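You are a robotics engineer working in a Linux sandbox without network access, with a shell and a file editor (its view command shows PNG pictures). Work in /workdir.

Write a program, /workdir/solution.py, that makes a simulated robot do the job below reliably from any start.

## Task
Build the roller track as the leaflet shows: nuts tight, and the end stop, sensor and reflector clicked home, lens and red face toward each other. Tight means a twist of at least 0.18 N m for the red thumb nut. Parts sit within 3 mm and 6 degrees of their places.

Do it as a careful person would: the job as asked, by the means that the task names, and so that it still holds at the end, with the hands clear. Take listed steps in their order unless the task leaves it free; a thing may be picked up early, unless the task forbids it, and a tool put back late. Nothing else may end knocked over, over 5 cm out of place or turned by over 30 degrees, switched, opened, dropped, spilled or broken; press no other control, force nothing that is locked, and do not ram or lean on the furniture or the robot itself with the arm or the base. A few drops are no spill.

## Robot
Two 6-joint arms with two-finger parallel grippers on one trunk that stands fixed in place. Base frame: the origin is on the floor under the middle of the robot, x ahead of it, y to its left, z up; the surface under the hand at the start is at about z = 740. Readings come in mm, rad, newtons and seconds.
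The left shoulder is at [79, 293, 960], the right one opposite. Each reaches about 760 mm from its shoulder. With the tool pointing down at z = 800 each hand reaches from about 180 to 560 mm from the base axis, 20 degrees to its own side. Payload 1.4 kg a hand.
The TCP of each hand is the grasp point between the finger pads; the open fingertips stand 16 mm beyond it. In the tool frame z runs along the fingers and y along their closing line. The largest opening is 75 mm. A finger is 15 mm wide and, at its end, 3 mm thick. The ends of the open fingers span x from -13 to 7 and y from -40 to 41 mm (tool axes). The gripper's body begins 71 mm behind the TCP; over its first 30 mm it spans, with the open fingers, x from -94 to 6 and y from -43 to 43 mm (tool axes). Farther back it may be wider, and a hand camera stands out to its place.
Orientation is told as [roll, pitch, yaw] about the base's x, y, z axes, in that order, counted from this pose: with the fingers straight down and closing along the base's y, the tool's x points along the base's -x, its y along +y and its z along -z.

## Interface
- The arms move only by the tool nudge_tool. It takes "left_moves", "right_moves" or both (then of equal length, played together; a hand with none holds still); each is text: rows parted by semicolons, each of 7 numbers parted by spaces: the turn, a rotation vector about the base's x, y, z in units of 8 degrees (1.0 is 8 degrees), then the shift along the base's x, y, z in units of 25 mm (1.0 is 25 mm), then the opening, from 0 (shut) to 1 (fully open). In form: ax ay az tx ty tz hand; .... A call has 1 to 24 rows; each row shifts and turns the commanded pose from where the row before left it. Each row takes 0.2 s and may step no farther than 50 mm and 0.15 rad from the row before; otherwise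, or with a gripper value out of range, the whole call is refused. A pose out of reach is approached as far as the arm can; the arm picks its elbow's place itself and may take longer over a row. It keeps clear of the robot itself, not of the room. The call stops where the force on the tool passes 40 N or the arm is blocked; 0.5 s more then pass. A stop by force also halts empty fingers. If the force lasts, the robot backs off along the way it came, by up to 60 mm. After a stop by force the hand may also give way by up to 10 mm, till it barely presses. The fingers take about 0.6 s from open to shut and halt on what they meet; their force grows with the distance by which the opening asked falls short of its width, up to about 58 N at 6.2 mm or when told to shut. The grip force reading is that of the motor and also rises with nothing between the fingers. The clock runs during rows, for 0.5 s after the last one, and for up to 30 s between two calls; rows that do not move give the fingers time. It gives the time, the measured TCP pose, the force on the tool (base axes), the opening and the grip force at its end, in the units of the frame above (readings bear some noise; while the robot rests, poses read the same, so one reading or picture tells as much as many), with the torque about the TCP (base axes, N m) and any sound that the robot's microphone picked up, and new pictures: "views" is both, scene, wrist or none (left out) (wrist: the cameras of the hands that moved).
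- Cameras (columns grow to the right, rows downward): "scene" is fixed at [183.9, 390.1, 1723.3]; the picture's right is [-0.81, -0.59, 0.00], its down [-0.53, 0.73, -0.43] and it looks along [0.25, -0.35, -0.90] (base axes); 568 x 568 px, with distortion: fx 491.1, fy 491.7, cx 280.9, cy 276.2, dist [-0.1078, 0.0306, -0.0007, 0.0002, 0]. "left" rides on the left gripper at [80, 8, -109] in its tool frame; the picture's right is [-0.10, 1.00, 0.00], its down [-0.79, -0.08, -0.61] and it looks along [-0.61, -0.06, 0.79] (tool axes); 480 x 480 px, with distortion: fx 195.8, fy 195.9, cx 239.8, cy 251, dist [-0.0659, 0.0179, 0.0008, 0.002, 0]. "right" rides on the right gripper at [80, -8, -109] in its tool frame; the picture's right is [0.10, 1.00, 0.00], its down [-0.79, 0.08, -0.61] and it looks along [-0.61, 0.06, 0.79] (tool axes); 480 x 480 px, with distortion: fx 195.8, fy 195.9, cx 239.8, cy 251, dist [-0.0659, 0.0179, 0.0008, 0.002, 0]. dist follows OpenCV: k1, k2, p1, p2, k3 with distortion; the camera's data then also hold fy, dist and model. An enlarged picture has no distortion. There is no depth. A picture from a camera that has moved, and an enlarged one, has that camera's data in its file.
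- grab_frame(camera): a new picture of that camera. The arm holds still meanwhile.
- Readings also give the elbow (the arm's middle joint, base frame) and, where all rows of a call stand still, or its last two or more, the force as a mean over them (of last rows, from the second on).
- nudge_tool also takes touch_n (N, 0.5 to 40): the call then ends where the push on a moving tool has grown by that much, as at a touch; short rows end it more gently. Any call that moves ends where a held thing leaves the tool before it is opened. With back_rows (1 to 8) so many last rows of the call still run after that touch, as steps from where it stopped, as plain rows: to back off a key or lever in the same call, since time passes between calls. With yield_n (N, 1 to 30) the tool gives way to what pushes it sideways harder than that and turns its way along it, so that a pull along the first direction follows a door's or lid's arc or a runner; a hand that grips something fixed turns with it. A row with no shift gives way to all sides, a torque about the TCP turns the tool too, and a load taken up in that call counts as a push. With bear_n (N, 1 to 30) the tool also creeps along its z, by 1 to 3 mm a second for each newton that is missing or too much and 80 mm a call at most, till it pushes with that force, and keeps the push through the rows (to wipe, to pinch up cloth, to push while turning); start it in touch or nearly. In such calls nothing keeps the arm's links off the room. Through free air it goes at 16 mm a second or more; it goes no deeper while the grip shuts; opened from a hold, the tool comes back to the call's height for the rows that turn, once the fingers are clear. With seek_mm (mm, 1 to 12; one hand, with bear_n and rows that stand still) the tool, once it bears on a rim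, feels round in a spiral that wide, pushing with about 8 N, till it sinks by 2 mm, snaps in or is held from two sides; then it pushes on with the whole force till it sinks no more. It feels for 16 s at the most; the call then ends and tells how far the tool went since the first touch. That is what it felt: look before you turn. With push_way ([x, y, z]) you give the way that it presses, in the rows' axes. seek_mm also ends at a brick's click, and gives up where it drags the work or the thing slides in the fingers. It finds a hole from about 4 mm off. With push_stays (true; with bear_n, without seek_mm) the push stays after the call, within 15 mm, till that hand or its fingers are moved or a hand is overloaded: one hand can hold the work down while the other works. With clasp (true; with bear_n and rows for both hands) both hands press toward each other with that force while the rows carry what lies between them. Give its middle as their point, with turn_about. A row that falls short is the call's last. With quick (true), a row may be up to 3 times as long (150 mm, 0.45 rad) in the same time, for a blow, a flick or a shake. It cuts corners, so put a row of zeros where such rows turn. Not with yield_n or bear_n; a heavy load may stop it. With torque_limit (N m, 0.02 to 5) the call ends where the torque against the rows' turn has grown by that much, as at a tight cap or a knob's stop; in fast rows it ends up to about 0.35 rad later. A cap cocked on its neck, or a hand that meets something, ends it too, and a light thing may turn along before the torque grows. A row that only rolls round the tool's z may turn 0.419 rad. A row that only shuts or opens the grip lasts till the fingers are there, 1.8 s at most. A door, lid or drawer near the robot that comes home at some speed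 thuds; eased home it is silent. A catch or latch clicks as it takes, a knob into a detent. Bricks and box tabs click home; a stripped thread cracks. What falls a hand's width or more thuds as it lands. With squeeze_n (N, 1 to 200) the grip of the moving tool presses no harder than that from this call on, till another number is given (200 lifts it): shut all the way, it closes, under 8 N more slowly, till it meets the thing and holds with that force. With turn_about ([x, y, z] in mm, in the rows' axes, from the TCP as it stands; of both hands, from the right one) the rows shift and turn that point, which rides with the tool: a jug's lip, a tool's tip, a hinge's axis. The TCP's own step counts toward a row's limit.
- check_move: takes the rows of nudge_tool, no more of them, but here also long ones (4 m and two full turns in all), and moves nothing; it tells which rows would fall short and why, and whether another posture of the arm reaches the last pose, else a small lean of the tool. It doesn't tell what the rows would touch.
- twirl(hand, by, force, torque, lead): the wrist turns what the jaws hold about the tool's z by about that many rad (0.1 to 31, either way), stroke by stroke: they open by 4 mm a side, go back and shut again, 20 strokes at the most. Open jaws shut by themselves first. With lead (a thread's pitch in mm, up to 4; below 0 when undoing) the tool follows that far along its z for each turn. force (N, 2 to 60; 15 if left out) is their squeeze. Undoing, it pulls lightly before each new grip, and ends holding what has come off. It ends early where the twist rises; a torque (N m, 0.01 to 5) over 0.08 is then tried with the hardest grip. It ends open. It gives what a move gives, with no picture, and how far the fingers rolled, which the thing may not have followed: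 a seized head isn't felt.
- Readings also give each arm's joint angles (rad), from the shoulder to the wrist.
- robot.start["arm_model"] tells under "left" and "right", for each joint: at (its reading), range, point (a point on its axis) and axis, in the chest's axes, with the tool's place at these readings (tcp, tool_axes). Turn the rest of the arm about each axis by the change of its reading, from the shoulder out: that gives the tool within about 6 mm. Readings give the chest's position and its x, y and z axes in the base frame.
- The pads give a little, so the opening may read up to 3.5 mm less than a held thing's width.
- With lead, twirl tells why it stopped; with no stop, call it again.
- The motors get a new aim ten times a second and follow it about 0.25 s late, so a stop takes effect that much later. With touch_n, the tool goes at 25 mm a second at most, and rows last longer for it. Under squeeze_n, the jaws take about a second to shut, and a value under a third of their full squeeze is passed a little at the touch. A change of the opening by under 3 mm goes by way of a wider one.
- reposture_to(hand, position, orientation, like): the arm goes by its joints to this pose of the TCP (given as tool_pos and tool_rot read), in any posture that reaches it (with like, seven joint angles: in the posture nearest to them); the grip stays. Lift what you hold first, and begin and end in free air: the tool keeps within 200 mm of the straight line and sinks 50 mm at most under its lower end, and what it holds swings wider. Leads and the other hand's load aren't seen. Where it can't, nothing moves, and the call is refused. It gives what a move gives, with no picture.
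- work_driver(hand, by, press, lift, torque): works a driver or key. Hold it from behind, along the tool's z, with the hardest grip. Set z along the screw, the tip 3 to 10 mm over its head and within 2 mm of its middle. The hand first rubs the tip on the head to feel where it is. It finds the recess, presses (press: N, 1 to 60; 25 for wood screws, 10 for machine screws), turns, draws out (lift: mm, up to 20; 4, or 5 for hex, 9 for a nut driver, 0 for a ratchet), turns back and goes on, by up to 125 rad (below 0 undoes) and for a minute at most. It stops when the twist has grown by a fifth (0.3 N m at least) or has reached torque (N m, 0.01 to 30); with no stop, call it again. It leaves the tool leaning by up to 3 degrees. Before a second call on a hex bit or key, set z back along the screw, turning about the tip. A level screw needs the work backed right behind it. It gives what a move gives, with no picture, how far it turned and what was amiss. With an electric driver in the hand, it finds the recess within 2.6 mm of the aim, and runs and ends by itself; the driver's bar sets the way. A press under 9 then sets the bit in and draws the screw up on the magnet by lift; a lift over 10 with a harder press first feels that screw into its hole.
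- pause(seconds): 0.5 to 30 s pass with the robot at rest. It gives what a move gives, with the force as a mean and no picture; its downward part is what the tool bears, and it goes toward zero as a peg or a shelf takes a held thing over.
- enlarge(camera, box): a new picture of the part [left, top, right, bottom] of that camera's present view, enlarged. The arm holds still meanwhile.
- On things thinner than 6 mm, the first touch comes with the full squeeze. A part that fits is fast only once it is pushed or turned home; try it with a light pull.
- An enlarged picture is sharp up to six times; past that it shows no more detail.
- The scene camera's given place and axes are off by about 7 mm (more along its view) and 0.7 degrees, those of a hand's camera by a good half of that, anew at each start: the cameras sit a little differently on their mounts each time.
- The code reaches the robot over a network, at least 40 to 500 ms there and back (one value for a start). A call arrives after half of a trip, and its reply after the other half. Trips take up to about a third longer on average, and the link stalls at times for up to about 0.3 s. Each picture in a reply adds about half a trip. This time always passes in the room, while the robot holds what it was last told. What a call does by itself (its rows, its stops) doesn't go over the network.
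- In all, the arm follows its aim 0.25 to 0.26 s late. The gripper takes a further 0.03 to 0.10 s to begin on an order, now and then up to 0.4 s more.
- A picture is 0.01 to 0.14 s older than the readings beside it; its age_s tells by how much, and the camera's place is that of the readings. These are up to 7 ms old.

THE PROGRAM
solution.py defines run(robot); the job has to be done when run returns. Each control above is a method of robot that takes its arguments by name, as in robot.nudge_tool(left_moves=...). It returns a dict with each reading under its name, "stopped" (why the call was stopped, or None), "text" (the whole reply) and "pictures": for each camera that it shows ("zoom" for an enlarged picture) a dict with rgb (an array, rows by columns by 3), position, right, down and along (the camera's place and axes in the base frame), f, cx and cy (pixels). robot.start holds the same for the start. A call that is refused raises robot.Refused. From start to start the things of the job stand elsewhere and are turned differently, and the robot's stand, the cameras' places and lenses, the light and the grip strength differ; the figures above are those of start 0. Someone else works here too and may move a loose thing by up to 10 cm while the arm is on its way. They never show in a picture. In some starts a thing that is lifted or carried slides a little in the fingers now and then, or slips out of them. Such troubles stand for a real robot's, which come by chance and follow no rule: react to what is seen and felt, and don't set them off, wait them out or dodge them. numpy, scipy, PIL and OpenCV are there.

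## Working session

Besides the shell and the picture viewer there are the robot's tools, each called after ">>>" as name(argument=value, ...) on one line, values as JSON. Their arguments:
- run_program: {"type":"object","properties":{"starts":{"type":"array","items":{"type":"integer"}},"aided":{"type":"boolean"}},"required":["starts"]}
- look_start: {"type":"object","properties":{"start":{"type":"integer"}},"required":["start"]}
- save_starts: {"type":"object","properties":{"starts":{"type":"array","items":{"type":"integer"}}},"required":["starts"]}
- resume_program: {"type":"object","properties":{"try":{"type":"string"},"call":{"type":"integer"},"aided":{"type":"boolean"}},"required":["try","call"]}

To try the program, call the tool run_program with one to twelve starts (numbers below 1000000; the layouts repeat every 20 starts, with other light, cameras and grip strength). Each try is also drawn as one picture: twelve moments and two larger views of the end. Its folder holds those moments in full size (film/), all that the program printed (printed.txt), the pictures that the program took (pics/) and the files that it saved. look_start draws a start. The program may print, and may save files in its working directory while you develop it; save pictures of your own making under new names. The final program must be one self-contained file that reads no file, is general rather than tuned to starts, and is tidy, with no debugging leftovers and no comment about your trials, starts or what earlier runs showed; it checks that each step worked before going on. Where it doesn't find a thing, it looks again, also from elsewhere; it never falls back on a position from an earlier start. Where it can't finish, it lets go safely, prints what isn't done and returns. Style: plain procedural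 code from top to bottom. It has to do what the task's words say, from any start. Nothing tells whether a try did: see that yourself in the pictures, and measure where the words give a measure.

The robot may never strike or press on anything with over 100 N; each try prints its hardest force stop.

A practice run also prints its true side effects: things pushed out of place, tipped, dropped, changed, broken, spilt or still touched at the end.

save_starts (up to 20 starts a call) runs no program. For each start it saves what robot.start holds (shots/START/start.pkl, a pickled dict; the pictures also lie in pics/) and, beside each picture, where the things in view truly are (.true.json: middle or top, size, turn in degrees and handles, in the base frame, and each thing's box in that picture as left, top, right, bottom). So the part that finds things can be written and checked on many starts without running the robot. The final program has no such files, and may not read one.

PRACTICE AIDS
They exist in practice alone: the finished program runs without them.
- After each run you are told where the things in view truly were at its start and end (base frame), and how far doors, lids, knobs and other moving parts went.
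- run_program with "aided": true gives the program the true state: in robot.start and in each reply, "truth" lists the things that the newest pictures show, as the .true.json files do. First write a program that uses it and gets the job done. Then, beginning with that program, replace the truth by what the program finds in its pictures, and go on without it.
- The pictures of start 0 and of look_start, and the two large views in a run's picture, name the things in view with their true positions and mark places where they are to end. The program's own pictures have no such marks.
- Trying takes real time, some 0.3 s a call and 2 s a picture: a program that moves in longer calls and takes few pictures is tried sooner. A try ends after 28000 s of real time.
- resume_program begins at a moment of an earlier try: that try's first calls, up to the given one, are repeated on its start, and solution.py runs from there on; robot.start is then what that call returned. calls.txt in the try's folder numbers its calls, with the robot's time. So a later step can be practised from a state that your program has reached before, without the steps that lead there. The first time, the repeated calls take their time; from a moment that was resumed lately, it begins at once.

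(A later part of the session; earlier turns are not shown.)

```bash
cd /workdir && cat src/a_head.py src/b_kin.py src/c_models.py
```

```text
"""Builds the roller track that the leaflet shows, with two soft arms and their hand cameras.

Lengths are in mm and poses are 4 x 4 matrices in the base frame.  Parts are measured by fitting
edge models to pictures; every fit also refines a model of the arms' errors.
"""
import cv2
import numpy as np
from scipy.spatial import ConvexHull
from scipy.spatial.transform import Rotation

TABLE = 740.0
HANDS = ('left', 'right')
SIDE = {'left': 1, 'right': -1}
UP = np.array([0.0, 0.0, 1.0])


# ---------------------------------------------------------------- geometry

def shift(x=0.0, y=0.0, z=0.0):
    T = np.eye(4)
    T[:3, 3] = x, y, z
    return T


def spin(axis, angle):
    T = np.eye(4)
    j, k = (axis + 1) % 3, (axis + 2) % 3
    T[j, j] = T[k, k] = np.cos(angle)
    T[k, j] = np.sin(angle)
    T[j, k] = -T[k, j]
    return T


def rot_x(degrees):
    return spin(0, np.radians(degrees))


def rot_y(degrees):
    return spin(1, np.radians(degrees))


def rot_z(degrees):
    return spin(2, np.radians(degrees))


def inverse(T):
    out = np.eye(4)
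    out[:3, :3] = T[:3, :3].T
    out[:3, 3] = -T[:3, :3].T @ T[:3, 3]
    return out


def apply(T, points):
    return np.asarray(points, float) @ T[:3, :3].T + T[:3, 3]


def nudged(T, d):
    """T shifted by d[:3] and turned about its own origin by d[3:], both in the outer axes."""
    out = np.eye(4)
    out[:3, :3] = cv2.Rodrigues(np.array(d[3:6], float))[0] @ T[:3, :3]
    out[:3, 3] = T[:3, 3] + d[:3]
    return out


def gap(A, B):
    """The d with nudged(B, d) == A."""
    return np.r_[A[:3, 3] - B[:3, 3], Rotation.from_matrix(A[:3, :3] @ B[:3, :3].T).as_rotvec()]


def unit(v):
    return v / np.maximum(np.linalg.norm(v, axis=-1, keepdims=True), 1e-9)


def yaw_of(T):
    return np.degrees(np.arctan2(T[1, 0], T[0, 0]))


def wrap(degrees, period=360.0):
    return (degrees + period / 2) % period - period / 2


def on_table(x, y, yaw=0.0):
    return shift(x, y, TABLE) @ rot_z(yaw)


# ---------------------------------------------------------------- arm kinematics

JOINT_LOW = np.array([-2.583, -1.536, 0.26, -1.536, 0.035, -2.059])
JOINT_HIGH = np.array([3.019, 2.059, 3.054, 1.536, 3.107, 2.059])
TOOL_DOWN = rot_y(180)


def chain(hand, q):
    """The tool's pose, and a point on each joint's axis with that axis."""
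    s = -SIDE[hand]
    links = ((shift(60, 300 * SIDE[hand], 960), 2, s, 0), (shift(20, 0, 0), 1, 1, 0), (shift(0, 0, 264), 1, 1, 0),
             (shift(-60, 0, 245), 1, 1, 0), (shift(0, 0, 74), 0, s, np.pi / 2), (np.eye(4), 2, s, 0))
    T, points, axes = np.eye(4), [], []
    for (link, axis, sign, zero), angle in zip(links, q):
        T = T @ link @ spin(axis, sign * (angle - zero))
        points.append(T[:3, 3])
        axes.append(sign * T[:3, axis])
    return T @ shift(44, 0, 166.3), np.array(points), np.array(axes)


def forward(hand, q):
    return chain(hand, q)[0]


def jacobian(hand, q):
    T, points, axes = chain(hand, q)
    return T, np.vstack([np.cross(axes, T[:3, 3] - points).T, axes.T])


def joints_for(hand, T, seed=(0, 0.7, 1.3, 0.8, 1.57, 0)):
    """Joint angles that bring the tool to T, and how far (mm) they leave it off."""
    q = np.array(seed, float)
    weight = np.array([1, 1, 1, 200, 200, 200.0])
    for _ in range(60):
        now, J = jacobian(hand, q)
        error, J = gap(T, now) * weight, J * weight[:, None]
        if np.linalg.norm(error) < 0.01:
            break
        step = np.linalg.solve(J.T @ J + 25 * np.eye(6), J.T @ error)
        moved = np.clip(q + step * min(1, 0.3 / np.abs(step).max()), JOINT_LOW, JOINT_HIGH)
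        if np.abs(moved - q).max() < 1e-5:
            break
        q = moved
    return q, np.linalg.norm(error)


# ---------------------------------------------------------------- models of the things

MARK, GREEN, GREY, BLACK, BLUE, YELLOW, RED, ORANGE, WOOD, NOTHING, HAND = range(11)


def new_model():
    return {'solids': [], 'points': np.zeros((0, 3)), 'tangents': np.zeros((0, 3)), 'tubes': []}


def add_line(model, a, b, margin=0.7):
    a, b = np.array(a, float), np.array(b, float)
    length = np.linalg.norm(b - a)
    along = np.linspace(margin, length - margin, max(int(length - 2 * margin) + 1, 1))
    model['points'] = np.vstack([model['points'], a + along[:, None] * (b - a) / length])
    model['tangents'] = np.vstack([model['tangents'], np.tile((b - a) / length, (len(along), 1))])


def add_ring(model, centre, axis, radius):
    u = unit(np.cross(axis, [0.3, 0.5, 0.8]))
    v = np.cross(axis, u)
    angle = np.linspace(0, 2 * np.pi, int(max(24, 6 * radius)), endpoint=False)[:, None]
    model['points'] = np.vstack([model['points'], centre + radius * (np.cos(angle) * u + np.sin(angle) * v)])
    model['tangents'] = np.vstack([model['tangents'], np.cos(angle) * v - np.sin(angle) * u])


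def add_hull(model, corners, colour, side_colour=None):
    corners = np.array(corners, float)
    planes = np.unique(np.round(ConvexHull(corners).equations, 5), axis=0)
    colours = np.where(np.abs(planes[:, 2]) < 0.5, side_colour or colour, colour)
    centre = corners.mean(0)
    model['solids'].append({'planes': planes, 'colours': colours, 'centre': centre, 'corners': corners,
                            'reach': np.linalg.norm(corners - centre, axis=1).max()})


def add_box(model, xs, ys, zs, colour, edges='all', side_colour=None):
    add_hull(model, [(x, y, z) for x in xs for y in ys for z in zs], colour, side_colour)
    ring = [(xs[0], ys[0]), (xs[1], ys[0]), (xs[1], ys[1]), (xs[0], ys[1])]
    for a, b in zip(ring, ring[1:] + ring[:1]):
        if edges:
            add_line(model, (*a, zs[1]), (*b, zs[1]))
        if edges == 'all':
            add_line(model, (*a, zs[0]), (*b, zs[0]))
            add_line(model, (*a, zs[0]), (*a, zs[1]))


def add_tube(model, a, b, radius, colour, rings=(0, 1), sides=True):
    a, b = np.array(a, float), np.array(b, float)
    axis, half = unit(b - a), np.linalg.norm(b - a) / 2
    model['solids'].append({'axis': axis, 'half': half, 'radius': radius, 'colour': colour, 'centre': (a + b) / 2,
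                            'reach': np.hypot(half, radius)})
    for end in rings:
        add_ring(model, (a, b)[end], axis, radius)
    if sides:
        model['tubes'].append((a, b, radius))


def both(half, middle=0.0):
    return middle - half, middle + half


def add_hole(model, x, z, radius):
    add_tube(model, (x, 0, z - 1), (x, 0, z + 0.05), radius, MARK, rings=(1,), sides=False)


# In the plate's frame x runs toward the end stop and y away from the label; z starts at the table.
PLATE_TOP, STUD_TOP, SOCKET_TOP = 12.0, 70.0, 24.0
RAIL_HEIGHT, STRIP_HEIGHT, NUT_HEIGHT = 34.0, 12.0, 15.0
STUD_X, STUD_Y = 125.0, 62.0
NOTCHES = 32.0 * np.arange(-3, 4)
CRADLE_NOTCHES = 36.0 * np.arange(-3, 4)
SOCKET_X, SOCKET_Y, SLOT_X = 64.0, 94.0, 156.0


def plate_model():
    model = new_model()
    add_box(model, both(169.4), both(107.5), (0, PLATE_TOP), GREY, edges='top', side_colour=GREEN)
    add_box(model, (-110, 10), (-100.7, -82.5), (PLATE_TOP, PLATE_TOP + 0.1), MARK, edges='top')
    add_box(model, both(8.2, SLOT_X), both(29), (PLATE_TOP, SOCKET_TOP), BLACK)
    for side in (-1, 1):
        add_box(model, both(10.1, SOCKET_X), both(10.1, side * SOCKET_Y), (PLATE_TOP, SOCKET_TOP), BLACK)
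        for x in both(STUD_X):
            add_tube(model, (x, side * STUD_Y, PLATE_TOP), (x, side * STUD_Y, STUD_TOP - 1), 2.8, GREY)
    return model


def rail_model():
    model, top = new_model(), RAIL_HEIGHT
    add_box(model, both(140), both(8), (0, 25), BLUE, edges=None)
    ends = [[(-140, 0), (-140, top)]]
    for x in NOTCHES:
        ends += [[(x - 5, top), (x - 3.1, top - 2.3), (x - 3.1, 25)], [(x + 3.1, 25), (x + 3.1, top - 2.3), (x + 5, top)]]
    ends.append([(140, top), (140, 0)])
    for start, end in zip(ends[::2], ends[1::2]):
        add_hull(model, [(x, y, z) for x, z in start + end for y in both(8)], BLUE)
    profile = sum(ends, [])
    for (x, z), (next_x, next_z) in zip(profile, profile[1:] + profile[:1]):
        add_line(model, (x, -8, z), (x, 8, z))
        for y in both(8):
            add_line(model, (x, y, z), (next_x, y, next_z))
    for x in both(STUD_X):
        add_hole(model, x, top, 3.6)
    return model


def strip_model():
    model = new_model()
    add_box(model, both(140), both(8), (0, STRIP_HEIGHT), YELLOW)
    for x in both(STUD_X):
        add_hole(model, x, STRIP_HEIGHT, 3.7)
    return model


def roller_model(colour):
    model = new_model()
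    add_tube(model, (-51.7, 0, 0), (51.7, 0, 0), 9, colour)
    for side in (-1, 1):
        add_tube(model, (side * 51.7, 0, 0), (side * 67, 0, 0), 2.5, GREY, rings=(1,))
    return model


def nut_model():
    model = new_model()
    add_tube(model, (0, 0, 4), (0, 0, NUT_HEIGHT), 12.7, RED)
    add_hole(model, 0, NUT_HEIGHT, 3.2)
    return model


def stop_model():
    model = new_model()
    add_box(model, both(25), both(4), (0, 60), BLACK)
    return model


def sensor_model():
    """The lens looks along +x, and so points the black triangle on top."""
    model = new_model()
    add_box(model, both(5.5), both(5.5), (0, 51), BLACK)
    add_box(model, (-12, 10), both(9.6), (51, 77.5), YELLOW)
    add_tube(model, (10, 0, 64), (12, 0, 64), 4.5, MARK, rings=(1,), sides=False)
    add_hull(model, [(x, y, z) for x, y in ((6, 0), (-8, -5.5), (-8, 5.5)) for z in (77, 77.6)], BLACK)
    return model


def reflector_model():
    """The red face looks along +x."""
    model = new_model()
    add_box(model, both(5.5), both(5.5), (0, 51), BLACK)
    add_box(model, (-4.7, 5.3), both(11.4), (51, 80), BLACK)
    add_box(model, (5.3, 6), both(10.4), (52, 79.3), RED)
    return model


def cradle_model():
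    model = new_model()
    add_box(model, both(128), both(62), (0, 4), WOOD, edges=None)
    cuts = np.r_[-128, np.add.outer(CRADLE_NOTCHES, both(3.6)).ravel(), 128]
    for ys in ((-62, -56), (56, 62)):
        add_box(model, both(128), ys, (4, 17.5), WOOD, edges=None)
        for xs in zip(cuts[::2], cuts[1::2]):
            add_box(model, xs, ys, (17.5, 23.3), WOOD, edges='top')
    return model


def holder_model():
    model = new_model()
    add_box(model, both(95), both(35), (0, 6), WOOD, edges='top', side_colour=GREEN)
    for xs, ys in ((both(9, 65), both(30)), (both(11, -5), both(11)), (both(11, -70), both(11))):
        add_box(model, xs, ys, (6, 14.4), WOOD, edges='top')
    return model


def table_model():
    model = new_model()
    add_box(model, (200, 1300), both(1200), (-30, 0), GREEN, edges=None)
    return model


def finger_model(opening):
    """The true outline of both fingers, in the tool's frame."""
    model = new_model()
    cuts = ((16, 5.7, -5.3, 0, 2.73), (0, 6.4, -19, 0, 5.03), (-12.6, 7.1, -28.9, 0.5, 6.77), (-45, 7.1, -54.4, 1.5, 20.2))
    for side in (-1, 1):
        rings = [[(x, side * (opening / 2 + y), z) for x, y in ((front, inner), (front, outer), (back, inner), (back, inner + 2))]
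                 for z, front, back, inner, outer in cuts]
        for low, high in zip(rings, rings[1:]):
            add_hull(model, low + high, BLACK)
            for a, b in zip(low[:3], high):
                add_line(model, a, b, 0.27)
        for b in rings[0][1:3]:
            add_line(model, rings[0][0], b, 0.27)
    return model


def hand_model(opening):
    """A generous outline of the hand, which tells what it hides."""
    model = new_model()
    for side in (-1, 1):
        corners = ((8, -1.5, 18.5), (8, 5, 18.5), (-8, -1.5, 18.5), (-8, 5, 18.5), (9, -1.5, -71), (9, 27, -50),
                   (9, 27, -71), (-80, -1.5, -71), (-80, 12, -71))
        add_hull(model, [(x, side * (opening / 2 + y), z) for x, y, z in corners], HAND)
    add_box(model, (-96, 10), both(56), (-105, -60), HAND, edges=None)
    add_tube(model, (-44, 0, -105), (-44, 0, -200), 36, HAND, rings=(), sides=False)
    return model
```

```bash
cd /workdir && cat src/d_vision.py src/e_belief.py
```

```text
# ---------------------------------------------------------------- pictures

def ramp(x, low, high):
    return np.clip((x - low) / (high - low), 0, 1)


def log_colours(rgb):
    """Greenness, warmth and brightness of each pixel."""
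    r, g, b = np.moveaxis(np.log(rgb.astype(np.float32) + 5), -1, 0)
    return g - (r + b) / 2, r - b, (r + g + b) / 3


def colour_cast(picture):
    """The camera's cast, told by the green table that fills much of the picture."""
    green, warm, light = log_colours(cv2.blur(picture['rgb'], (5, 5)))
    table = (green > 0.125) & (green < 0.45) & (np.abs(warm) < 0.5) & (light > 3.9)
    for _ in range(3):
        middle = np.median(green[table]), np.median(warm[table])
        table = (np.abs(green - middle[0]) < 0.06) & (np.abs(warm - middle[1]) < 0.1) & (light > 3.9)
    return middle[0] - 0.195, middle[1] + 0.09


def make_view(picture, cast):
    """A picture with its lens data and a soft map for each colour of the kit."""
    rgb = picture['rgb'].astype(np.float32)
    green, warm, light = log_colours(cv2.GaussianBlur(rgb, (0, 0), 0.8))
    green, warm = green - cast[0], warm - cast[1]
    maps = np.zeros((HAND + 1,) + green.shape, np.float32)
    maps[GREEN] = ramp(green, 0.06, 0.15) * ramp(warm, -0.75, -0.4) * ramp(warm, 0.6, 0.3)
    table = (maps[GREEN] > 0.9) & (light > 3.8)
    light = light - (np.percentile(light[table], 70) if table.sum() > 3000 else 4.6)
    dull = ramp(np.abs(warm), 0.6, 0.35) * ramp(green, -0.25, -0.15)
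    maps[BLACK] = ramp(light, -0.45, -0.9) * dull * ramp(green, 0.22, 0.12)
    maps[GREEN] *= 1 - maps[BLACK]
    maps[BLUE] = ramp(warm, -0.35, -0.9)
    strong = ramp(warm, 0.45, 1.0)
    hue = green / np.maximum(warm, 0.3)
    maps[YELLOW] = strong * ramp(hue, 0.14, 0.26)
    maps[RED] = ramp(warm, 0.3, 0.8) * ramp(hue, -0.08, -0.22)
    maps[ORANGE] = strong * ramp(hue, 0.26, 0.14) * ramp(hue, -0.22, -0.08) * ramp(warm, 0.7, 1.1)
    maps[WOOD] = ramp(warm, 0.12, 0.25) * ramp(warm, 1.0, 0.7) * ramp(np.abs(green - 0.03), 0.16, 0.08)
    maps[GREY] = ramp(np.abs(green), 0.15, 0.06) * ramp(np.abs(warm), 0.35, 0.2) * ramp(light, -0.9, -0.45)
    return {'rgb': rgb, 'maps': maps, 'light': light, 'f': np.array([picture['f'], picture.get('fy', picture['f'])]),
            'centre': np.array([picture['cx'], picture['cy']]), 'dist': np.array(picture.get('dist', np.zeros(5)), float),
            'size': np.array(green.shape[::-1])}


def distort(xy, dist):
    k1, k2, p1, p2, k3 = dist
    x, y = xy[..., 0], xy[..., 1]
    r2 = x * x + y * y
    gain = 1 + r2 * (k1 + r2 * (k2 + r2 * k3))
    return np.stack([x * gain + 2 * p1 * x * y + p2 * (r2 + 2 * x * x), y * gain + p1 * (r2 + 2 * y * y) + 2 * p2 * x * y], -1)


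def project(view, points):
    """Pixels of points that are given in the camera's frame."""
    xy = np.clip(points[..., :2] / np.maximum(points[..., 2:], 1e-3), -3, 3)
    return distort(xy, view['dist']) * view['f'] + view['centre']


def rays(view, pixels):
    seen = (np.asarray(pixels, float) - view['centre']) / view['f']
    xy = seen.copy()
    for _ in range(12 if view['dist'].any() else 0):
        xy = xy + 0.9 * (seen - distort(xy, view['dist']))
    return unit(np.concatenate([xy, np.ones(xy.shape[:-1] + (1,))], -1))


def inside(view, pixels, margin=3):
    return np.all((pixels > margin) & (pixels < view['size'] - 1 - margin), axis=-1)


def lookup(image, pixels):
    pixels = pixels.astype(np.float32)
    return cv2.remap(image, pixels[..., 0], pixels[..., 1], cv2.INTER_LINEAR, borderMode=cv2.BORDER_REPLICATE)


def cast_rays(directions, bodies):
    """What rays from the camera hit first: distance, colour, surface normal and body number.

    bodies are pairs of a model and its pose in the camera's frame."""
    count = len(directions)
    depth, colour = np.full(count, 1e6), np.full(count, NOTHING)
    normal, owner = np.zeros((count, 3)), np.full(count, -1)
    for number, (model, T) in enumerate(bodies):
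        origin, local = inverse(T)[:3, 3], directions @ T[:3, :3]
        for solid in model['solids']:
            to_centre = solid['centre'] - origin
            along = local @ to_centre
            near = np.nonzero((to_centre @ to_centre - along ** 2 < solid['reach'] ** 2) & (along > -solid['reach']))[0]
            if not len(near):
                continue
            d = local[near]
            if 'planes' in solid:
                n, offset = solid['planes'][:, :3], solid['planes'][:, 3]
                slope = d @ n.T
                t = -(n @ origin + offset) / np.where(np.abs(slope) < 1e-9, 1e-9, slope)
                entries = np.where(slope < 0, t, -1e9)
                face = entries.argmax(1)
                enter, leave = entries.max(1), np.where(slope >= 0, t, 1e9).min(1)
                faces, shades = n[face], solid['colours'][face]
            else:
                axis = solid['axis']
                slope, height = d @ axis, to_centre @ axis
                slope = np.where(np.abs(slope) < 1e-9, 1e-9, slope)
                flat, centre = d - slope[:, None] * axis, to_centre - height * axis
                a, b = np.maximum((flat ** 2).sum(1), 1e-12), flat @ centre
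                root = b * b - a * (centre @ centre - solid['radius'] ** 2)
                width = np.sqrt(np.maximum(root, 0)) / a
                cap, wall = height / slope - solid['half'] / np.abs(slope), b / a - width
                enter = np.maximum(cap, wall)
                leave = np.where(root > 0, np.minimum(height / slope + solid['half'] / np.abs(slope), b / a + width), -1)
                faces = np.where((cap > wall)[:, None], -np.sign(slope)[:, None] * axis, unit(flat * wall[:, None] - centre))
                shades = np.full(len(d), solid['colour'])
            hit = (enter < leave) & (enter > 0) & (enter < depth[near])
            rows = near[hit]
            depth[rows], colour[rows], owner[rows] = enter[hit], shades[hit], number
            normal[rows] = faces[hit] @ T[:3, :3].T
    return depth, colour, normal, owner


def edge_samples(view, model, T, others, spacing=4.0):
    """Points on those edges of the model that the camera sees, with the colour on either side."""
    points, tangents = [model['points']], [model['tangents']]
    eye = inverse(T)[:3, 3]
    for a, b, radius in model['tubes']:
        axis, length = unit(b - a), np.linalg.norm(b - a)
        out = eye - a - ((eye - a) @ axis) * axis
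        lean = radius / max(np.linalg.norm(out), radius)
        along = np.arange(0.7, length - 0.5)[:, None]
        for sign in (1, -1):
            points.append(a + along * axis + radius * (lean * unit(out) + sign * np.sqrt(1 - lean ** 2) * np.cross(axis, unit(out))))
            tangents.append(np.tile(axis, (len(along), 1)))
    points, tangents = np.vstack(points), np.vstack(tangents)
    seen = apply(T, points)
    pixels = project(view, seen)
    step = project(view, apply(T, points + 0.1 * tangents)) - pixels
    length = np.where((seen[:, 2] > 10) & inside(view, pixels, 5), 10 * np.linalg.norm(step, axis=1), 0)
    keep = np.nonzero(np.diff(np.floor(np.cumsum(np.minimum(length, spacing)) / spacing), prepend=0) > 0)[0]
    points, tangents, seen, pixels = points[keep], tangents[keep], seen[keep], pixels[keep]
    across = unit(step[keep])[:, ::-1] * [-1, 1]
    probes = pixels + np.array([-2.5, -0.3, 0.3, 2.5])[:, None, None] * across
    depth, colour, normal, owner = cast_rays(rays(view, probes).reshape(-1, 3), [(model, T)] + others)
    depth, colour, owner = (a.reshape(4, -1) for a in (depth, colour, owner))
    normal = normal.reshape(4, -1, 3)
    distance = np.linalg.norm(seen, axis=1)
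    slack = 1.5 + 4 * distance / view['f'][0]
    clear = (depth[1:3].min(0) > distance - slack) & (depth[1:3].max(0) > distance - 0.5 * slack) & (owner[1:3] == 0).any(0)
    clear &= (colour[0] == colour[1]) & (colour[2] == colour[3]) & (colour != HAND).all(0)
    flat = ((normal[0] * normal[1]).sum(1) > 0.5) & ((normal[2] * normal[3]).sum(1) > 0.5)
    crease = flat & (((normal[1] * normal[2]).sum(1) < 0.8) | (np.abs(depth[1] - depth[2]) > 2 * slack))
    good = clear & ((colour[1] != colour[2]) | (crease & (colour[1] != GREEN) & (colour[1] != BLACK)))
    colour = np.where((colour[1:3] == MARK).any(0), MARK, colour[1:3])
    return points[good], tangents[good], across[good], colour[0][good], colour[1][good]


def colour_steps(view, places, before, after):
    """How much each place has of the colour before an edge rather than the colour after it."""
    value = np.zeros(places.shape[:2], np.float32)
    for colours, sign in ((before, 1), (after, -1)):
        for colour in np.unique(colours):
            rows = colours == colour
            value[rows] += sign * lookup(view['maps'][colour], places[rows])
    return value


def find_edges(view, pixels, across, before, after, reach):
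    """For each sample the offset (pixels) to the matching edge of the picture, and a weight."""
    span = int(reach) + 5
    offsets = np.arange(-span, span + 0.1, 0.5)
    places = pixels[:, None] + offsets[None, :, None] * across[:, None]
    sideways = 1.2 * across[:, None, ::-1] * [1, -1]
    profile = sum(lookup(view['rgb'], places + k * sideways) for k in (-1, 0, 1)) / 3
    value = colour_steps(view, places, before, after)
    step = sum(np.roll(value, k, 1) - np.roll(value, -k, 1) for k in (2, 4, 6)) / 3
    contrast = np.linalg.norm(np.roll(profile, -3, 1) - np.roll(profile, 3, 1), axis=2)
    same = before == after
    step = np.minimum(step, 1.2) * ramp(contrast, 3, 15) + 0.15 * ramp(contrast, 0, 150) * (step > 0.3)
    step[same] = 0.6 * contrast[same] / (contrast[same] + 12) if reach <= 3 else 0
    step = np.where(np.abs(offsets) <= reach, step * (1 - 0.35 * (offsets / reach) ** 2), 0)
    best, rows = step.argmax(1), np.arange(len(pixels))
    strength = step[rows, best]
    for _ in range(2):
        window = np.clip(best[:, None] + np.arange(-5, 6), 0, len(offsets) - 1)
        local = profile[rows[:, None], window]
        slope = (np.diff(local, axis=1) * unit(local[:, -1] - local[:, 0])[:, None]).sum(2)
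        slope = np.maximum(slope - 0.3 * slope.max(1, keepdims=True), 0) + 1e-6
        found = offsets[best] + (slope * np.arange(-2.25, 2.3, 0.5)).sum(1) / slope.sum(1)
        best = np.clip(np.round((found + span) * 2).astype(int), 0, len(offsets) - 1)
    return found, ramp(strength, 0.2, 0.6) * np.where(same, 0.5, 1) * inside(view, pixels + found[:, None] * across)


def edge_rows(view, T, points, tangents):
    """Pixels and normals of edge samples, and how a nudge of the body moves each along its normal."""
    seen = apply(T, points)
    pixels = project(view, seen)
    slopes = np.stack([project(view, seen + 0.01 * axis) - pixels for axis in np.eye(3)], -1) / 0.01
    across = unit(np.einsum('nij,nj->ni', slopes, tangents @ T[:3, :3].T))[:, ::-1] * [-1, 1]
    linear = np.einsum('ni,nij->nj', across, slopes)
    return pixels, across, np.hstack([linear, np.cross(seen - T[:3, 3], linear)])


def best_slide(view, pixels, across, before, after, reach):
    """The shift in the picture that best lays the model's outline on the colours."""
    rows = np.nonzero(before != after)[0]
    rows = rows[::max(1, len(rows) // 150)]
    stride = max(1.5, reach / 16)
    grid = np.mgrid[-16:17, -16:17].reshape(2, -1).T * stride
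    grid = grid[np.linalg.norm(grid, axis=1) <= reach]
    score = 0
    for sign in (-1, 1):
        places = (pixels[rows] + sign * (1.5 + stride) * across[rows])[:, None] + grid
        score = score - sign * (colour_steps(view, places, before[rows], after[rows]) * inside(view, places, 0)).mean(0)
    return grid[np.argmax(score * (1 - 0.3 * (grid ** 2).sum(1) / reach ** 2))]


def fit_model(view, model, guess, spread, others):
    """Fits a model's pose in the camera's frame, from a guess with the covariance spread.

    Returns the pose, the information that the picture alone gives about it, the share of the
    outline that was found, and the number of samples on that outline."""
    T, prior = guess, np.linalg.inv(spread)
    failed = guess, np.zeros((6, 6)), 0.0, 0
    points, tangents, across, before, after = edge_samples(view, model, T, others)
    if (before != after).sum() < 8:
        return failed
    pixels, across, J = edge_rows(view, T, points, tangents)
    doubt = 2.5 * np.sqrt(np.mean(np.einsum('ni,ij,nj->n', J, spread, J)))
    if doubt > 5:
        slide = best_slide(view, pixels, across, before, after, min(1.3 * doubt, 130))
        weight = 20 / len(J) / max(1.5, doubt / 12) ** 2
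        T = nudged(T, np.linalg.solve(weight * J.T @ J + prior, weight * J.T @ (across @ slide)))
    reaches = [r for r in (24, 16, 11, 8) if r < 0.6 * doubt] + [6, 4, 3, 2.5, 2]
    for reach in reaches:
        if reach not in (4, 2.5):
            points, tangents, across, before, after = edge_samples(view, model, T, others)
        if (before != after).sum() < 8:
            return failed
        pixels, across, J = edge_rows(view, T, points, tangents)
        found, weight = find_edges(view, pixels, across, before, after, reach)
        noise = max(0.35, reach / 6)
        base = weight * min(0.5, 60 / max(weight.sum(), 1)) / noise ** 2
        d = np.zeros(6)
        for width in (3, 2, 1.5, 1, 1):
            w = base / (1 + ((found - J @ d) / (1.5 * noise * width)) ** 2) ** 2
            H = (J * w[:, None]).T @ J
            d = np.linalg.solve(H + prior, J.T @ (w * found) + prior @ gap(guess, T))
        T = nudged(T, d)
    outline = before != after
    matched = (weight > 0.3) & (np.abs(found - J @ d) < 1.2)
    return T, H, matched[outline].mean(), int(outline.sum())


# ---------------------------------------------------------------- what the robot believes

# frames: for each name its parent, its pose there, its model and its six places in the covariance.
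# A hand's pose follows from the joint readings, steady joint offsets and a passing wobble.
frames, arms, session = {}, {}, {}
BACKLASH = np.array([23, 8, 5, 5, 7, 9]) * 1e-4
WOBBLE = 0.002
LYING = (8, 8, 0.1, 0.001, 0.001, 0.06)


def camera_mount(hand):
    return shift(80, 8 * SIDE[hand], -109) @ rot_z(5.71 * SIDE[hand]) @ rot_y(-37.7) @ rot_z(90)


def new_slot(sigmas):
    size = len(session['cov'])
    session['cov'] = np.pad(session['cov'], (0, 6))
    session['cov'][size:, size:] = np.diag(np.square(sigmas))
    return slice(size, size + 6)


def put(name, parent, pose, sigmas, model=None):
    """Enters a thing, or enters it anew, with errors of its own."""
    if name not in frames:
        frames[name] = {'slot': new_slot(sigmas), 'model': model}
    frames[name].update(parent=parent, pose=pose)
    slot = frames[name]['slot']
    session['cov'][slot] = session['cov'][:, slot] = 0
    doubt(name, sigmas)


def doubt(name, sigmas):
    slot = arms[name]['wobble slot'] if name in HANDS else frames[name]['slot']
    session['cov'][slot, slot] += np.diag(np.square(np.broadcast_to(sigmas, 6)))


def true_joints(hand):
    arm = arms[hand]
    return arm['read'] - arm['play'] + arm['offsets'] + arm['wobble']


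def where(name):
    if name is None:
        return np.eye(4)
    return forward(name, true_joints(name)) if name in HANDS else where(frames[name]['parent']) @ frames[name]['pose']


def relative(name, base):
    return inverse(where(base)) @ where(name)


def carried(slopes, start, end):
    """How a nudge of the pose start moves the pose end that rides on it."""
    return np.vstack([slopes[:3] + np.cross(slopes[3:].T, end[:3, 3] - start[:3, 3]).T, slopes[3:]])


def in_axes(T):
    return np.kron(np.eye(2), T[:3, :3])


def slopes_of(name):
    """How each error in the covariance nudges a frame."""
    slopes = np.zeros((6, len(session['cov'])))
    if name in HANDS:
        slopes[:, arms[name]['offsets slot']] = slopes[:, arms[name]['wobble slot']] = jacobian(name, true_joints(name))[1]
    elif name is not None:
        parent = frames[name]['parent']
        slopes = carried(slopes_of(parent), where(parent), where(name))
        slopes[:, frames[name]['slot']] += in_axes(where(parent))
    return slopes


def relative_slopes(name, base):
    return in_axes(where(base)).T @ (slopes_of(name) - carried(slopes_of(base), where(base), where(name)))


def sigmas_of(name, base='table'):
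    slopes = relative_slopes(name, base)
    return np.sqrt(np.abs(np.diag(slopes @ session['cov'] @ slopes.T)))


def absorb(slopes, information, pull):
    """The Kalman step for a measurement in information form."""
    cross = session['cov'] @ slopes.T
    gain = cross @ np.linalg.inv(np.eye(6) + information @ slopes @ cross)
    change = gain @ pull
    cov = session['cov'] - gain @ information @ cross.T
    session['cov'] = (cov + cov.T) / 2
    for frame in frames.values():
        frame['pose'] = nudged(frame['pose'], change[frame['slot']])
    for arm in arms.values():
        arm['offsets'] = arm['offsets'] + change[arm['offsets slot']]
        arm['wobble'] = arm['wobble'] + change[arm['wobble slot']]


def read_pose(reply, hand):
    T = shift(*reply[hand + '_tool_pos'])
    T[:3, :3] = Rotation.from_euler('xyz', reply[hand + '_tool_rot']).as_matrix()
    return T @ TOOL_DOWN


def read_joints(reply, hand):
    return joints_for(hand, read_pose(reply, hand), np.delete(reply[hand + '_joint angles'], 2))[0]


def take_readings(reply):
    for hand, arm in arms.items():
        step = read_joints(reply, hand) - arm['read']
        arm['read'] = arm['read'] + step
        arm['play'] = np.clip(arm['play'] + step, -BACKLASH, BACKLASH)
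        arm['width'] = reply[hand + '_gripper_width']
        arm['force'] = np.array(reply[hand + '_wrist_force'])
        keep, slot = np.exp(-np.abs(step).sum() / 0.8), arm['wobble slot']
        arm['wobble'] = keep * arm['wobble']
        session['cov'][slot] *= keep
        session['cov'][:, slot] *= keep
        doubt(hand, np.hypot(WOBBLE * np.sqrt(1 - keep ** 2), np.clip(np.abs(step), 0.0003, 0.001)))
    return reply


def begin(robot):
    frames.clear()
    session.update(robot=robot, cov=np.zeros((0, 0)), casts={})
    put('table', None, shift(0, 0, TABLE), (0, 0, 0.5, 0, 0, 0), table_model())
    for hand in HANDS:
        q = read_joints(robot.start, hand)
        arms[hand] = {'read': q, 'aim': q, 'opening': 75.0, 'way': np.zeros(6), 'lead': np.outer([-1, 1], STICTION),
                      'play': np.zeros(6), 'offsets': np.zeros(6), 'wobble': np.zeros(6),
                      'offsets slot': new_slot([0.015, 0.015, 0.015, 0.045, 0.045, 0.045]), 'wobble slot': new_slot([WOBBLE] * 6)}
        put(hand + ' camera', hand, camera_mount(hand), (3.5, 3.5, 3.5, 0.005, 0.005, 0.005))
    take_readings(robot.start)


# ---------------------------------------------------------------- looking

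def things(kind=''):
    return [name for name, frame in frames.items() if frame['model'] and name != 'table' and name.startswith(kind)]


def arm_bodies(hand, with_links):
    """Models and poses of the parts of an arm that can hide things."""
    bodies = [(hand_model(arms[hand]['width']), where(hand))]
    if with_links:
        links, points = new_model(), chain(hand, true_joints(hand))[1]
        for a, b in ((points[1], points[2]), (points[2], points[3]), (points[3], points[4]),
                     apply(where(hand), [(90, 0, -100), (-44, 0, -150)])):
            add_tube(links, a, b, 45, HAND, rings=(), sides=False)
        bodies.append((links, np.eye(4)))
    return bodies


def camera_pose(picture):
    T = shift(*picture['position'])
    T[:3, :3] = Rotation.from_matrix(np.c_[picture['right'], picture['down'], picture['along']]).as_matrix()
    return T


def snap(hand):
    """A new view of a hand's camera."""
    picture = session['robot'].grab_frame(camera=hand)['pictures'][hand]
    if hand not in session['casts']:
        session['casts'][hand] = colour_cast(picture)
    view = make_view(picture, session['casts'][hand])
    view.update(hand=hand, joints=arms[hand]['read'] - arms[hand]['play'],
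                bodies=[body for other in HANDS for body in arm_bodies(other, other != hand)],
                seen_from=where(hand + ' camera'))
    return view


def zoom(view, points, margin=12):
    """An enlarged view of these points of the room, or None if they are out of sight."""
    pixels = project(view, apply(inverse(where(view['hand'] + ' camera')), points))
    pixels = pixels[inside(view, pixels)]
    if not len(pixels):
        return None
    half = np.clip(np.ptp(pixels, axis=0).max() / 2 + margin, 40, 200)
    middle = np.clip((pixels.min(0) + pixels.max(0)) / 2, half, view['size'] - half)
    box = [int(round(v)) for v in (*(middle - half), *(middle + half))]
    picture = session['robot'].enlarge(camera=view['hand'], box=box)['pictures']['zoom']
    return {**view, **make_view(picture, session['casts'][view['hand']])}


def surroundings(view, name):
    to_camera = inverse(where(view['hand'] + ' camera'))
    bodies = [(frames[other]['model'], to_camera @ where(other)) for other in things() + ['table'] if other != name]
    return bodies + [(model, inverse(view['seen_from']) @ T) for model, T in view['bodies']]


def try_fit(view, name, model=None, others=None):
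    """Fits a thing in a view, without believing the result yet."""
    camera = view['hand'] + ' camera'
    guess, slopes = relative(name, camera), relative_slopes(name, camera)
    spread = slopes @ session['cov'] @ slopes.T
    pixel = np.linalg.norm(guess[:3, 3]) / view['f'][0]
    search = 2 * spread + np.diag(np.square([0.5 * pixel] * 3 + [0.002] * 3))
    pose, information, share, count = fit_model(view, model or frames[name]['model'], guess, search,
                                                surroundings(view, name) if others is None else others)
    move = gap(pose, guess)
    soften = np.linalg.inv(np.eye(6) + information @ np.diag(np.square([0.05 + 0.1 * pixel] * 3 + [0.0007] * 3)))
    return {'share': share, 'count': count, 'information': soften @ information,
            'pull': soften @ (information + np.linalg.inv(search)) @ move, 'surprise': move @ np.linalg.solve(search, move)}


def measure(view, name, least=0.6):
    """Fits a thing in a view and takes the result over.  None: not in sight; False: not where expected."""
    if view is None:
        return None
    fit = try_fit(view, name)
    note('fit', view, name, fit)
    if fit['count'] < 10:
        return None
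    if fit['share'] < least:
        return False
    if fit['surprise'] > 20:
        doubt(view['hand'], WOBBLE * np.sqrt(fit['surprise'] / 10))
    absorb(relative_slopes(name, view['hand'] + ' camera'), fit['information'], fit['pull'])
    return True


def measure_fingers(view):
    """Ties the camera to the fingers that it sees."""
    hand = view['hand']
    fit = try_fit(view, hand, finger_model(arms[hand]['width']), [])
    if fit['share'] > 0.7:
        absorb(relative_slopes(hand, hand + ' camera'), fit['information'], fit['pull'])
```

```bash
cd /workdir && cat src/f_motion.py src/g_survey.py src/z_dev.py dev/s1.py dev/vl.py
```

```text
# ---------------------------------------------------------------- moving

STICTION = np.array([5, 14, 10, 7, 8, 8]) * 1e-3
STIFFNESS = np.array([80, 80, 80, 15, 15, 15]) * 1e3
JOINT_STEP = np.array([0.09, 0.08, 0.09, 0.12, 0.12, 0.13])


def tool_pose(position, heading=0.0, pitch=0.0, roll=0.0):
    """Fingers down, then leaning forward by pitch, with forward turned to heading."""
    return shift(*position) @ rot_z(heading) @ rot_y(-pitch) @ rot_z(roll) @ TOOL_DOWN


def solve(hand, T, least_elbow=0.45):
    """Joint angles for a tool pose with room to the joints' ends, or None."""
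    s = -SIDE[hand]
    wrist = apply(T, (-44, 0, -166.3)) - (60, 300 * SIDE[hand], 0)
    heading = np.arctan2(wrist[1], wrist[0])
    local = spin(2, -heading) @ T
    pitch = np.arctan2(local[0, 2], -local[2, 2])
    yaw = np.arcsin(np.clip(local[1, 2], -1, 1))
    lean = spin(1, np.pi - pitch) @ spin(0, -yaw)
    roll = np.arctan2(*(inverse(lean) @ local)[1::-1, 0])
    out, up = np.hypot(*wrist[:2]) - 20 - 74 * np.sin(pitch), wrist[2] - 960 + 74 * np.cos(pitch)
    fore, bent = np.hypot(60, 245), np.arctan2(60, 245)
    cosine = (out ** 2 + up ** 2 - 264 ** 2 - fore ** 2) / (2 * 264 * fore)
    if abs(cosine) >= 1:
        return None
    elbow = np.arccos(cosine)
    shoulder = np.arctan2(out, up) - np.arctan2(fore * np.sin(elbow), 264 + fore * np.cos(elbow))
    q = np.array([s * heading, shoulder, elbow + bent, np.pi - pitch - shoulder - elbow - bent, np.pi / 2 - s * yaw, s * roll])
    return q if q[2] >= least_elbow and np.all(q > JOINT_LOW + 0.1) and np.all(q < JOINT_HIGH - 0.1) else None


def line(hand, goal, start=None):
    """Joint angles along a straight line of the tool."""
    start = where(hand) if start is None else start
    d = gap(goal, start)
    count = int(np.linalg.norm(d[:3]) / 8 + np.linalg.norm(d[3:]) / 0.05) + 1
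    path = [true_joints(hand)]
    for k in range(1, count + 1):
        path.append(joints_for(hand, nudged(start, d * k / count), path[-1])[0])
    return path[1:]


def paced(hand, path, speed):
    """The path from the present joints on, cut into rows that the arm can follow; speed is in mm a row."""
    corners = np.array([true_joints(hand), *path])
    fine = np.vstack([np.linspace(a, b, int(np.abs(b - a).max() / 0.03) + 1, endpoint=False)
                      for a, b in zip(corners, corners[1:])] + [corners[-1]])
    poses = [forward(hand, q) for q in fine]
    steps = np.array([gap(b, a) for a, b in zip(poses, poses[1:])])
    slow = np.where(fine[1:, 2] < 0.9, 0.6, 1)
    cost = np.max([np.linalg.norm(steps[:, :3], axis=1) / speed, np.linalg.norm(steps[:, 3:], axis=1) / 0.11,
                   np.abs(np.diff(fine, axis=0) / JOINT_STEP).max(1) / slow], axis=0)
    clock = np.r_[0, np.cumsum(cost + 1e-9)]
    count = int(clock[-1] + 0.999) + (clock[-1] > 0.5) + (clock[-1] > 3)
    shares = np.minimum(np.minimum(np.arange(1, count + 1) * 0.5, np.arange(count, 0, -1) * 0.4), 1)
    times = np.cumsum(shares) / shares.sum() * clock[-1]
    return np.stack([np.interp(times, clock, fine[:, j]) for j in range(6)], 1)


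def aims_for(hand, rows):
    """The commands that take the true joints through these rows, against stiction and backlash."""
    arm, aims = arms[hand], []
    moved_to, aim = true_joints(hand), arm['aim']
    for q in rows:
        moving = np.abs(q - moved_to) > 0.0006
        arm['way'] = np.where(moving, np.sign(q - moved_to), arm['way'])
        lead = np.where(arm['way'] > 0, arm['lead'][1], arm['lead'][0]) + arm['way'] * BACKLASH
        aim = np.where(moving, q - arm['offsets'] - arm['wobble'] + lead, aim)
        moved_to = np.where(moving, q, moved_to)
        aims.append(aim)
    return aims


def rows_for(hand, aims, opening):
    arm, rows = arms[hand], []
    for aim in aims:
        aim = np.clip(aim, JOINT_LOW + [0, 0, 0.12, 0, 0, 0], JOINT_HIGH)
        d = gap(forward(hand, aim), forward(hand, arm['aim']))
        parts = int(max(np.linalg.norm(d[:3]) / 49, np.linalg.norm(d[3:]) / 0.148)) + 1
        rows += [np.r_[np.degrees(d[3:]) / 8 / parts, d[:3] / 25 / parts, opening / 75]] * parts
        arm['aim'] = aim
    return rows


def play(rows, **options):
    """Sends rows for one hand or both.  Returns why the arm stopped, if it did."""
    count = max(len(r) for r in rows.values())
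    rows = {hand: r + [np.r_[np.zeros(6), r[-1][6]]] * (count - len(r)) for hand, r in rows.items()}
    for first in range(0, count, 24):
        texts = {hand + '_moves': ';'.join(' '.join(f'{v:.5f}' for v in row) for row in r[first:first + 24])
                 for hand, r in rows.items()}
        reply = take_readings(session['robot'].nudge_tool(**texts, **options))
        note('reply', reply)
        for hand in rows:
            arms[hand]['opening'] = 75 * rows[hand][min(first + 23, count - 1)][6]
        if reply['stopped']:
            for hand in rows:
                arms[hand]['aim'] = arms[hand]['read']
            return reply['stopped']
    return None


def follow(paths, speed=36, opening=None, free=True):
    """Takes hands along joint paths.  In free air each arrival also teaches the joints' lag."""
    rows, before = {}, {}
    for hand, path in paths.items():
        before[hand] = true_joints(hand)
        aims = aims_for(hand, paced(hand, path, speed))
        rows[hand] = rows_for(hand, aims + aims[-1:], arms[hand]['opening'] if opening is None else opening)
    stopped = play(rows)
    for hand, path in paths.items():
        if free and not stopped:
            arm, short = arms[hand], path[-1] - true_joints(hand)
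            short = np.clip(short, -0.015, 0.015) * (np.abs(path[-1] - before[hand]) > 0.0006)
            arm['lead'] += short * np.where(np.outer([-1, 1], arm['way']) > 0, 0.9, 0.3)
            middle, half = arm['lead'].mean(0), np.clip(np.diff(arm['lead'], axis=0)[0] / 2, 0.3 * STICTION, 2.5 * STICTION)
            arm['lead'] = middle + np.outer([-1, 1], half)
    return stopped


def slide(hand, goal, speed=15, **options):
    return follow({hand: line(hand, goal)}, speed, **options)


# ---------------------------------------------------------------- finding things

MAP_X, MAP_Y, MAP_CELL = np.arange(240, 1000, 2.5), np.arange(-760, 760, 2.5), 2.5
SURVEY = ((372, 270, 1075, 0, 20, 0), (400, 190, 980, -40, 5, -25), (450, 170, 920, -5, 30, -50), (350, 180, 930, -25, 30, 25),
          (480, 290, 960, -25, 0, -70), (460, 380, 980, -10, 25, 30), (380, 430, 1020, 0, 5, -15))


def top_view(views, colours, height):
    """A map of how much of these colours the views agree to see at a height, and how many see each cell."""
    cells = np.stack([*np.meshgrid(MAP_X[::4], MAP_Y[::4], indexing='ij'), np.zeros((len(MAP_X) // 4, len(MAP_Y) // 4))], -1)
    cells += (1.5 * MAP_CELL, 1.5 * MAP_CELL, where('table')[2, 3] + height)
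    total, weights = 0, 0
    for view in views:
        hand = view['hand']
        camera = forward(hand, view['joints'] + arms[hand]['offsets']) @ frames[hand + ' camera']['pose']
        seen = apply(inverse(camera), cells)
        pixels = project(view, seen)
        bodies = [(model, inverse(view['seen_from']) @ T) for model, T in view['bodies']]
        hidden = cast_rays(unit(seen).reshape(-1, 3), bodies)[0].reshape(seen.shape[:2]) < np.linalg.norm(seen, axis=2)
        usable = inside(view, pixels, 6) & (seen[..., 2] > 0.4 * np.linalg.norm(seen, axis=2)) & ~hidden
        sharpness = ((camera[2, 3] - cells[..., 2]) / (seen ** 2).sum(2) * 300) ** 2
        weight = cv2.erode(usable.astype(np.uint8), np.ones((3, 3))) * np.minimum(sharpness, 1)
        weight, pixels = (cv2.resize(a.astype(np.float32), None, fx=4, fy=4) for a in (weight, pixels))
        total = total + weight * lookup(view['maps'][list(colours)].max(0), pixels)
        weights = weights + weight
    return total / (weights + 0.01), weights


def map_cells(T, length, width):
    """The cells of the map within a rectangle round the pose T."""
    x, y = MAP_X[:, None] - T[0, 3], MAP_Y[None] - T[1, 3]
    return (np.abs(x * T[0, 0] + y * T[1, 0]) < length / 2) & (np.abs(x * T[0, 1] + y * T[1, 1]) < width / 2)


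def best_rectangle(image, length, width, rim, turns):
    """The score and pose of the rectangle that is fullest inside and emptiest round its rim."""
    best = 0.0, np.eye(4)
    half = int(np.hypot(length / 2 + rim, width / 2 + rim) / MAP_CELL) + 1
    x, y = MAP_CELL * np.mgrid[-half:half + 1, -half:half + 1]
    for yaw in turns:
        c, s = rot_z(yaw)[:2, 0]
        outside = np.maximum(np.abs(x * c + y * s) - length / 2, np.abs(y * c - x * s) - width / 2)
        core, ring = ramp(outside, 1.5, -1.5), (outside > 2) & (outside < rim)
        score = cv2.filter2D(image, -1, (core / core.sum() - ring / ring.sum()).astype(np.float32), borderType=cv2.BORDER_CONSTANT)
        i, j = np.unravel_index(score.argmax(), score.shape)
        if score[i, j] > best[0]:
            best = score[i, j], shift(MAP_X[i], MAP_Y[j]) @ rot_z(yaw)
    return best


def rectangles(image, length, width, rim, least, most):
    """Poses of the best rectangles of a map, one after the other."""
    step = 180 / max(1, round(length / 5)) if length > 2 * width else 6
    turns = np.arange(0, 180, step) if length != width else [0]
    for _ in range(most):
        score, pose = best_rectangle(image, length, width, rim, turns)
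        if score < least:
            return
        image = np.where(map_cells(pose, length + 12, width + 16), 0, image).astype(np.float32)
        yield pose


def survey():
    views = []
    for x, y, z, heading, pitch, roll in SURVEY:
        goals = {hand: tool_pose((x, y * s, z), heading * s, pitch, roll * s) for hand, s in SIDE.items()}
        follow({hand: [solve(hand, goals[hand])] for hand in HANDS})
        for hand in HANDS:
            views.append(snap(hand))
            if len(views) <= 4:
                measure_fingers(views[-1])
            note('survey', views[-1])
    return views


import pickle, time
LOG = []
def note(kind, *a):
    pass
def run(robot):
    begin(robot)
    import builtins
    rec=[]
    class R:
        start=robot.start
        def __getattr__(s,k):
            def f(**kw):
                r=getattr(robot,k)(**kw); rec.append((k,kw,{a:b for a,b in r.items() if a!='text'})); return r
            return f
    session['robot']=R()
    survey()
    pickle.dump((robot.start,rec),open('rec.pkl','wb'))
    print([r['stopped'] for k,kw,r in rec if r['stopped']], rec[-3][2]['time_s'])
import glob,pickle,sys,os
_src=''.join(open(f).read() for f in sorted(glob.glob('/workdir/src/[a-z]_*.py')))
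exec(compile(_src,'src','exec'))
np.set_printoptions(precision=2,suppress=True,linewidth=200)
def told(p):
    T=np.eye(4); T[:3,:3]=Rotation.from_matrix(np.c_[p['right'],p['down'],p['along']]).as_matrix(); T[:3,3]=p['position']; return T
def readpose(r,h):
    T=np.eye(4); T[:3,:3]=Rotation.from_euler('xyz',r[h+'_tool_rot']).as_matrix()@TOOL_DOWN[:3,:3]; T[:3,3]=r[h+'_tool_pos']; return T
def readq(r,h): return joints_for(h,readpose(r,h),np.array(r[h+'_joint angles'])[[0,1,3,4,5,6]])[0]
def overlay(view,bodies,others=[],scale=2,img=None,allpts=False):
    im=cv2.resize(view['rgb'].astype(np.uint8)[...,::-1],None,fx=scale,fy=scale,interpolation=cv2.INTER_CUBIC) if img is None else img
    for i,(m,T) in enumerate(bodies):
        if allpts:
            px=project(view,apply(T,m['points'])); col=[(255,0,255)]*len(px)
        else:
            pts,tan,ac,b,a=edge_samples(view,m,T,[x for j,x in enumerate(bodies) if j!=i]+others)
            if not len(pts): continue
            px,ac,J=edge_rows(view,T,pts,tan); f,w=find_edges(view,px,ac,b,a,2)
            col=[(0,255,0) if (ww>0.3 and abs(ff)<.6) else (0,255,255) if ww>0.3 and abs(ff)<1.2 else (255,0,255) if aa!=bb else (255,200,100) for ff,ww,aa,bb in zip(f,w,a,b)]
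        for p,c in zip(px,col):
            x,y=np.round((p+.5)*scale-.5).astype(int)
            if 0<=x<im.shape[1] and 0<=y<im.shape[0]: im[y:y+2,x:x+2]=c
    return im
def tile(ims,cols,path):
    h,w=ims[0].shape[:2]; ims=[cv2.resize(i,(w,h)) for i in ims]; ims+= [np.zeros_like(ims[0])]*(-len(ims)%cols)
    cv2.imwrite(path,np.vstack([np.hstack(ims[i:i+cols]) for i in range(0,len(ims),cols)]))
```

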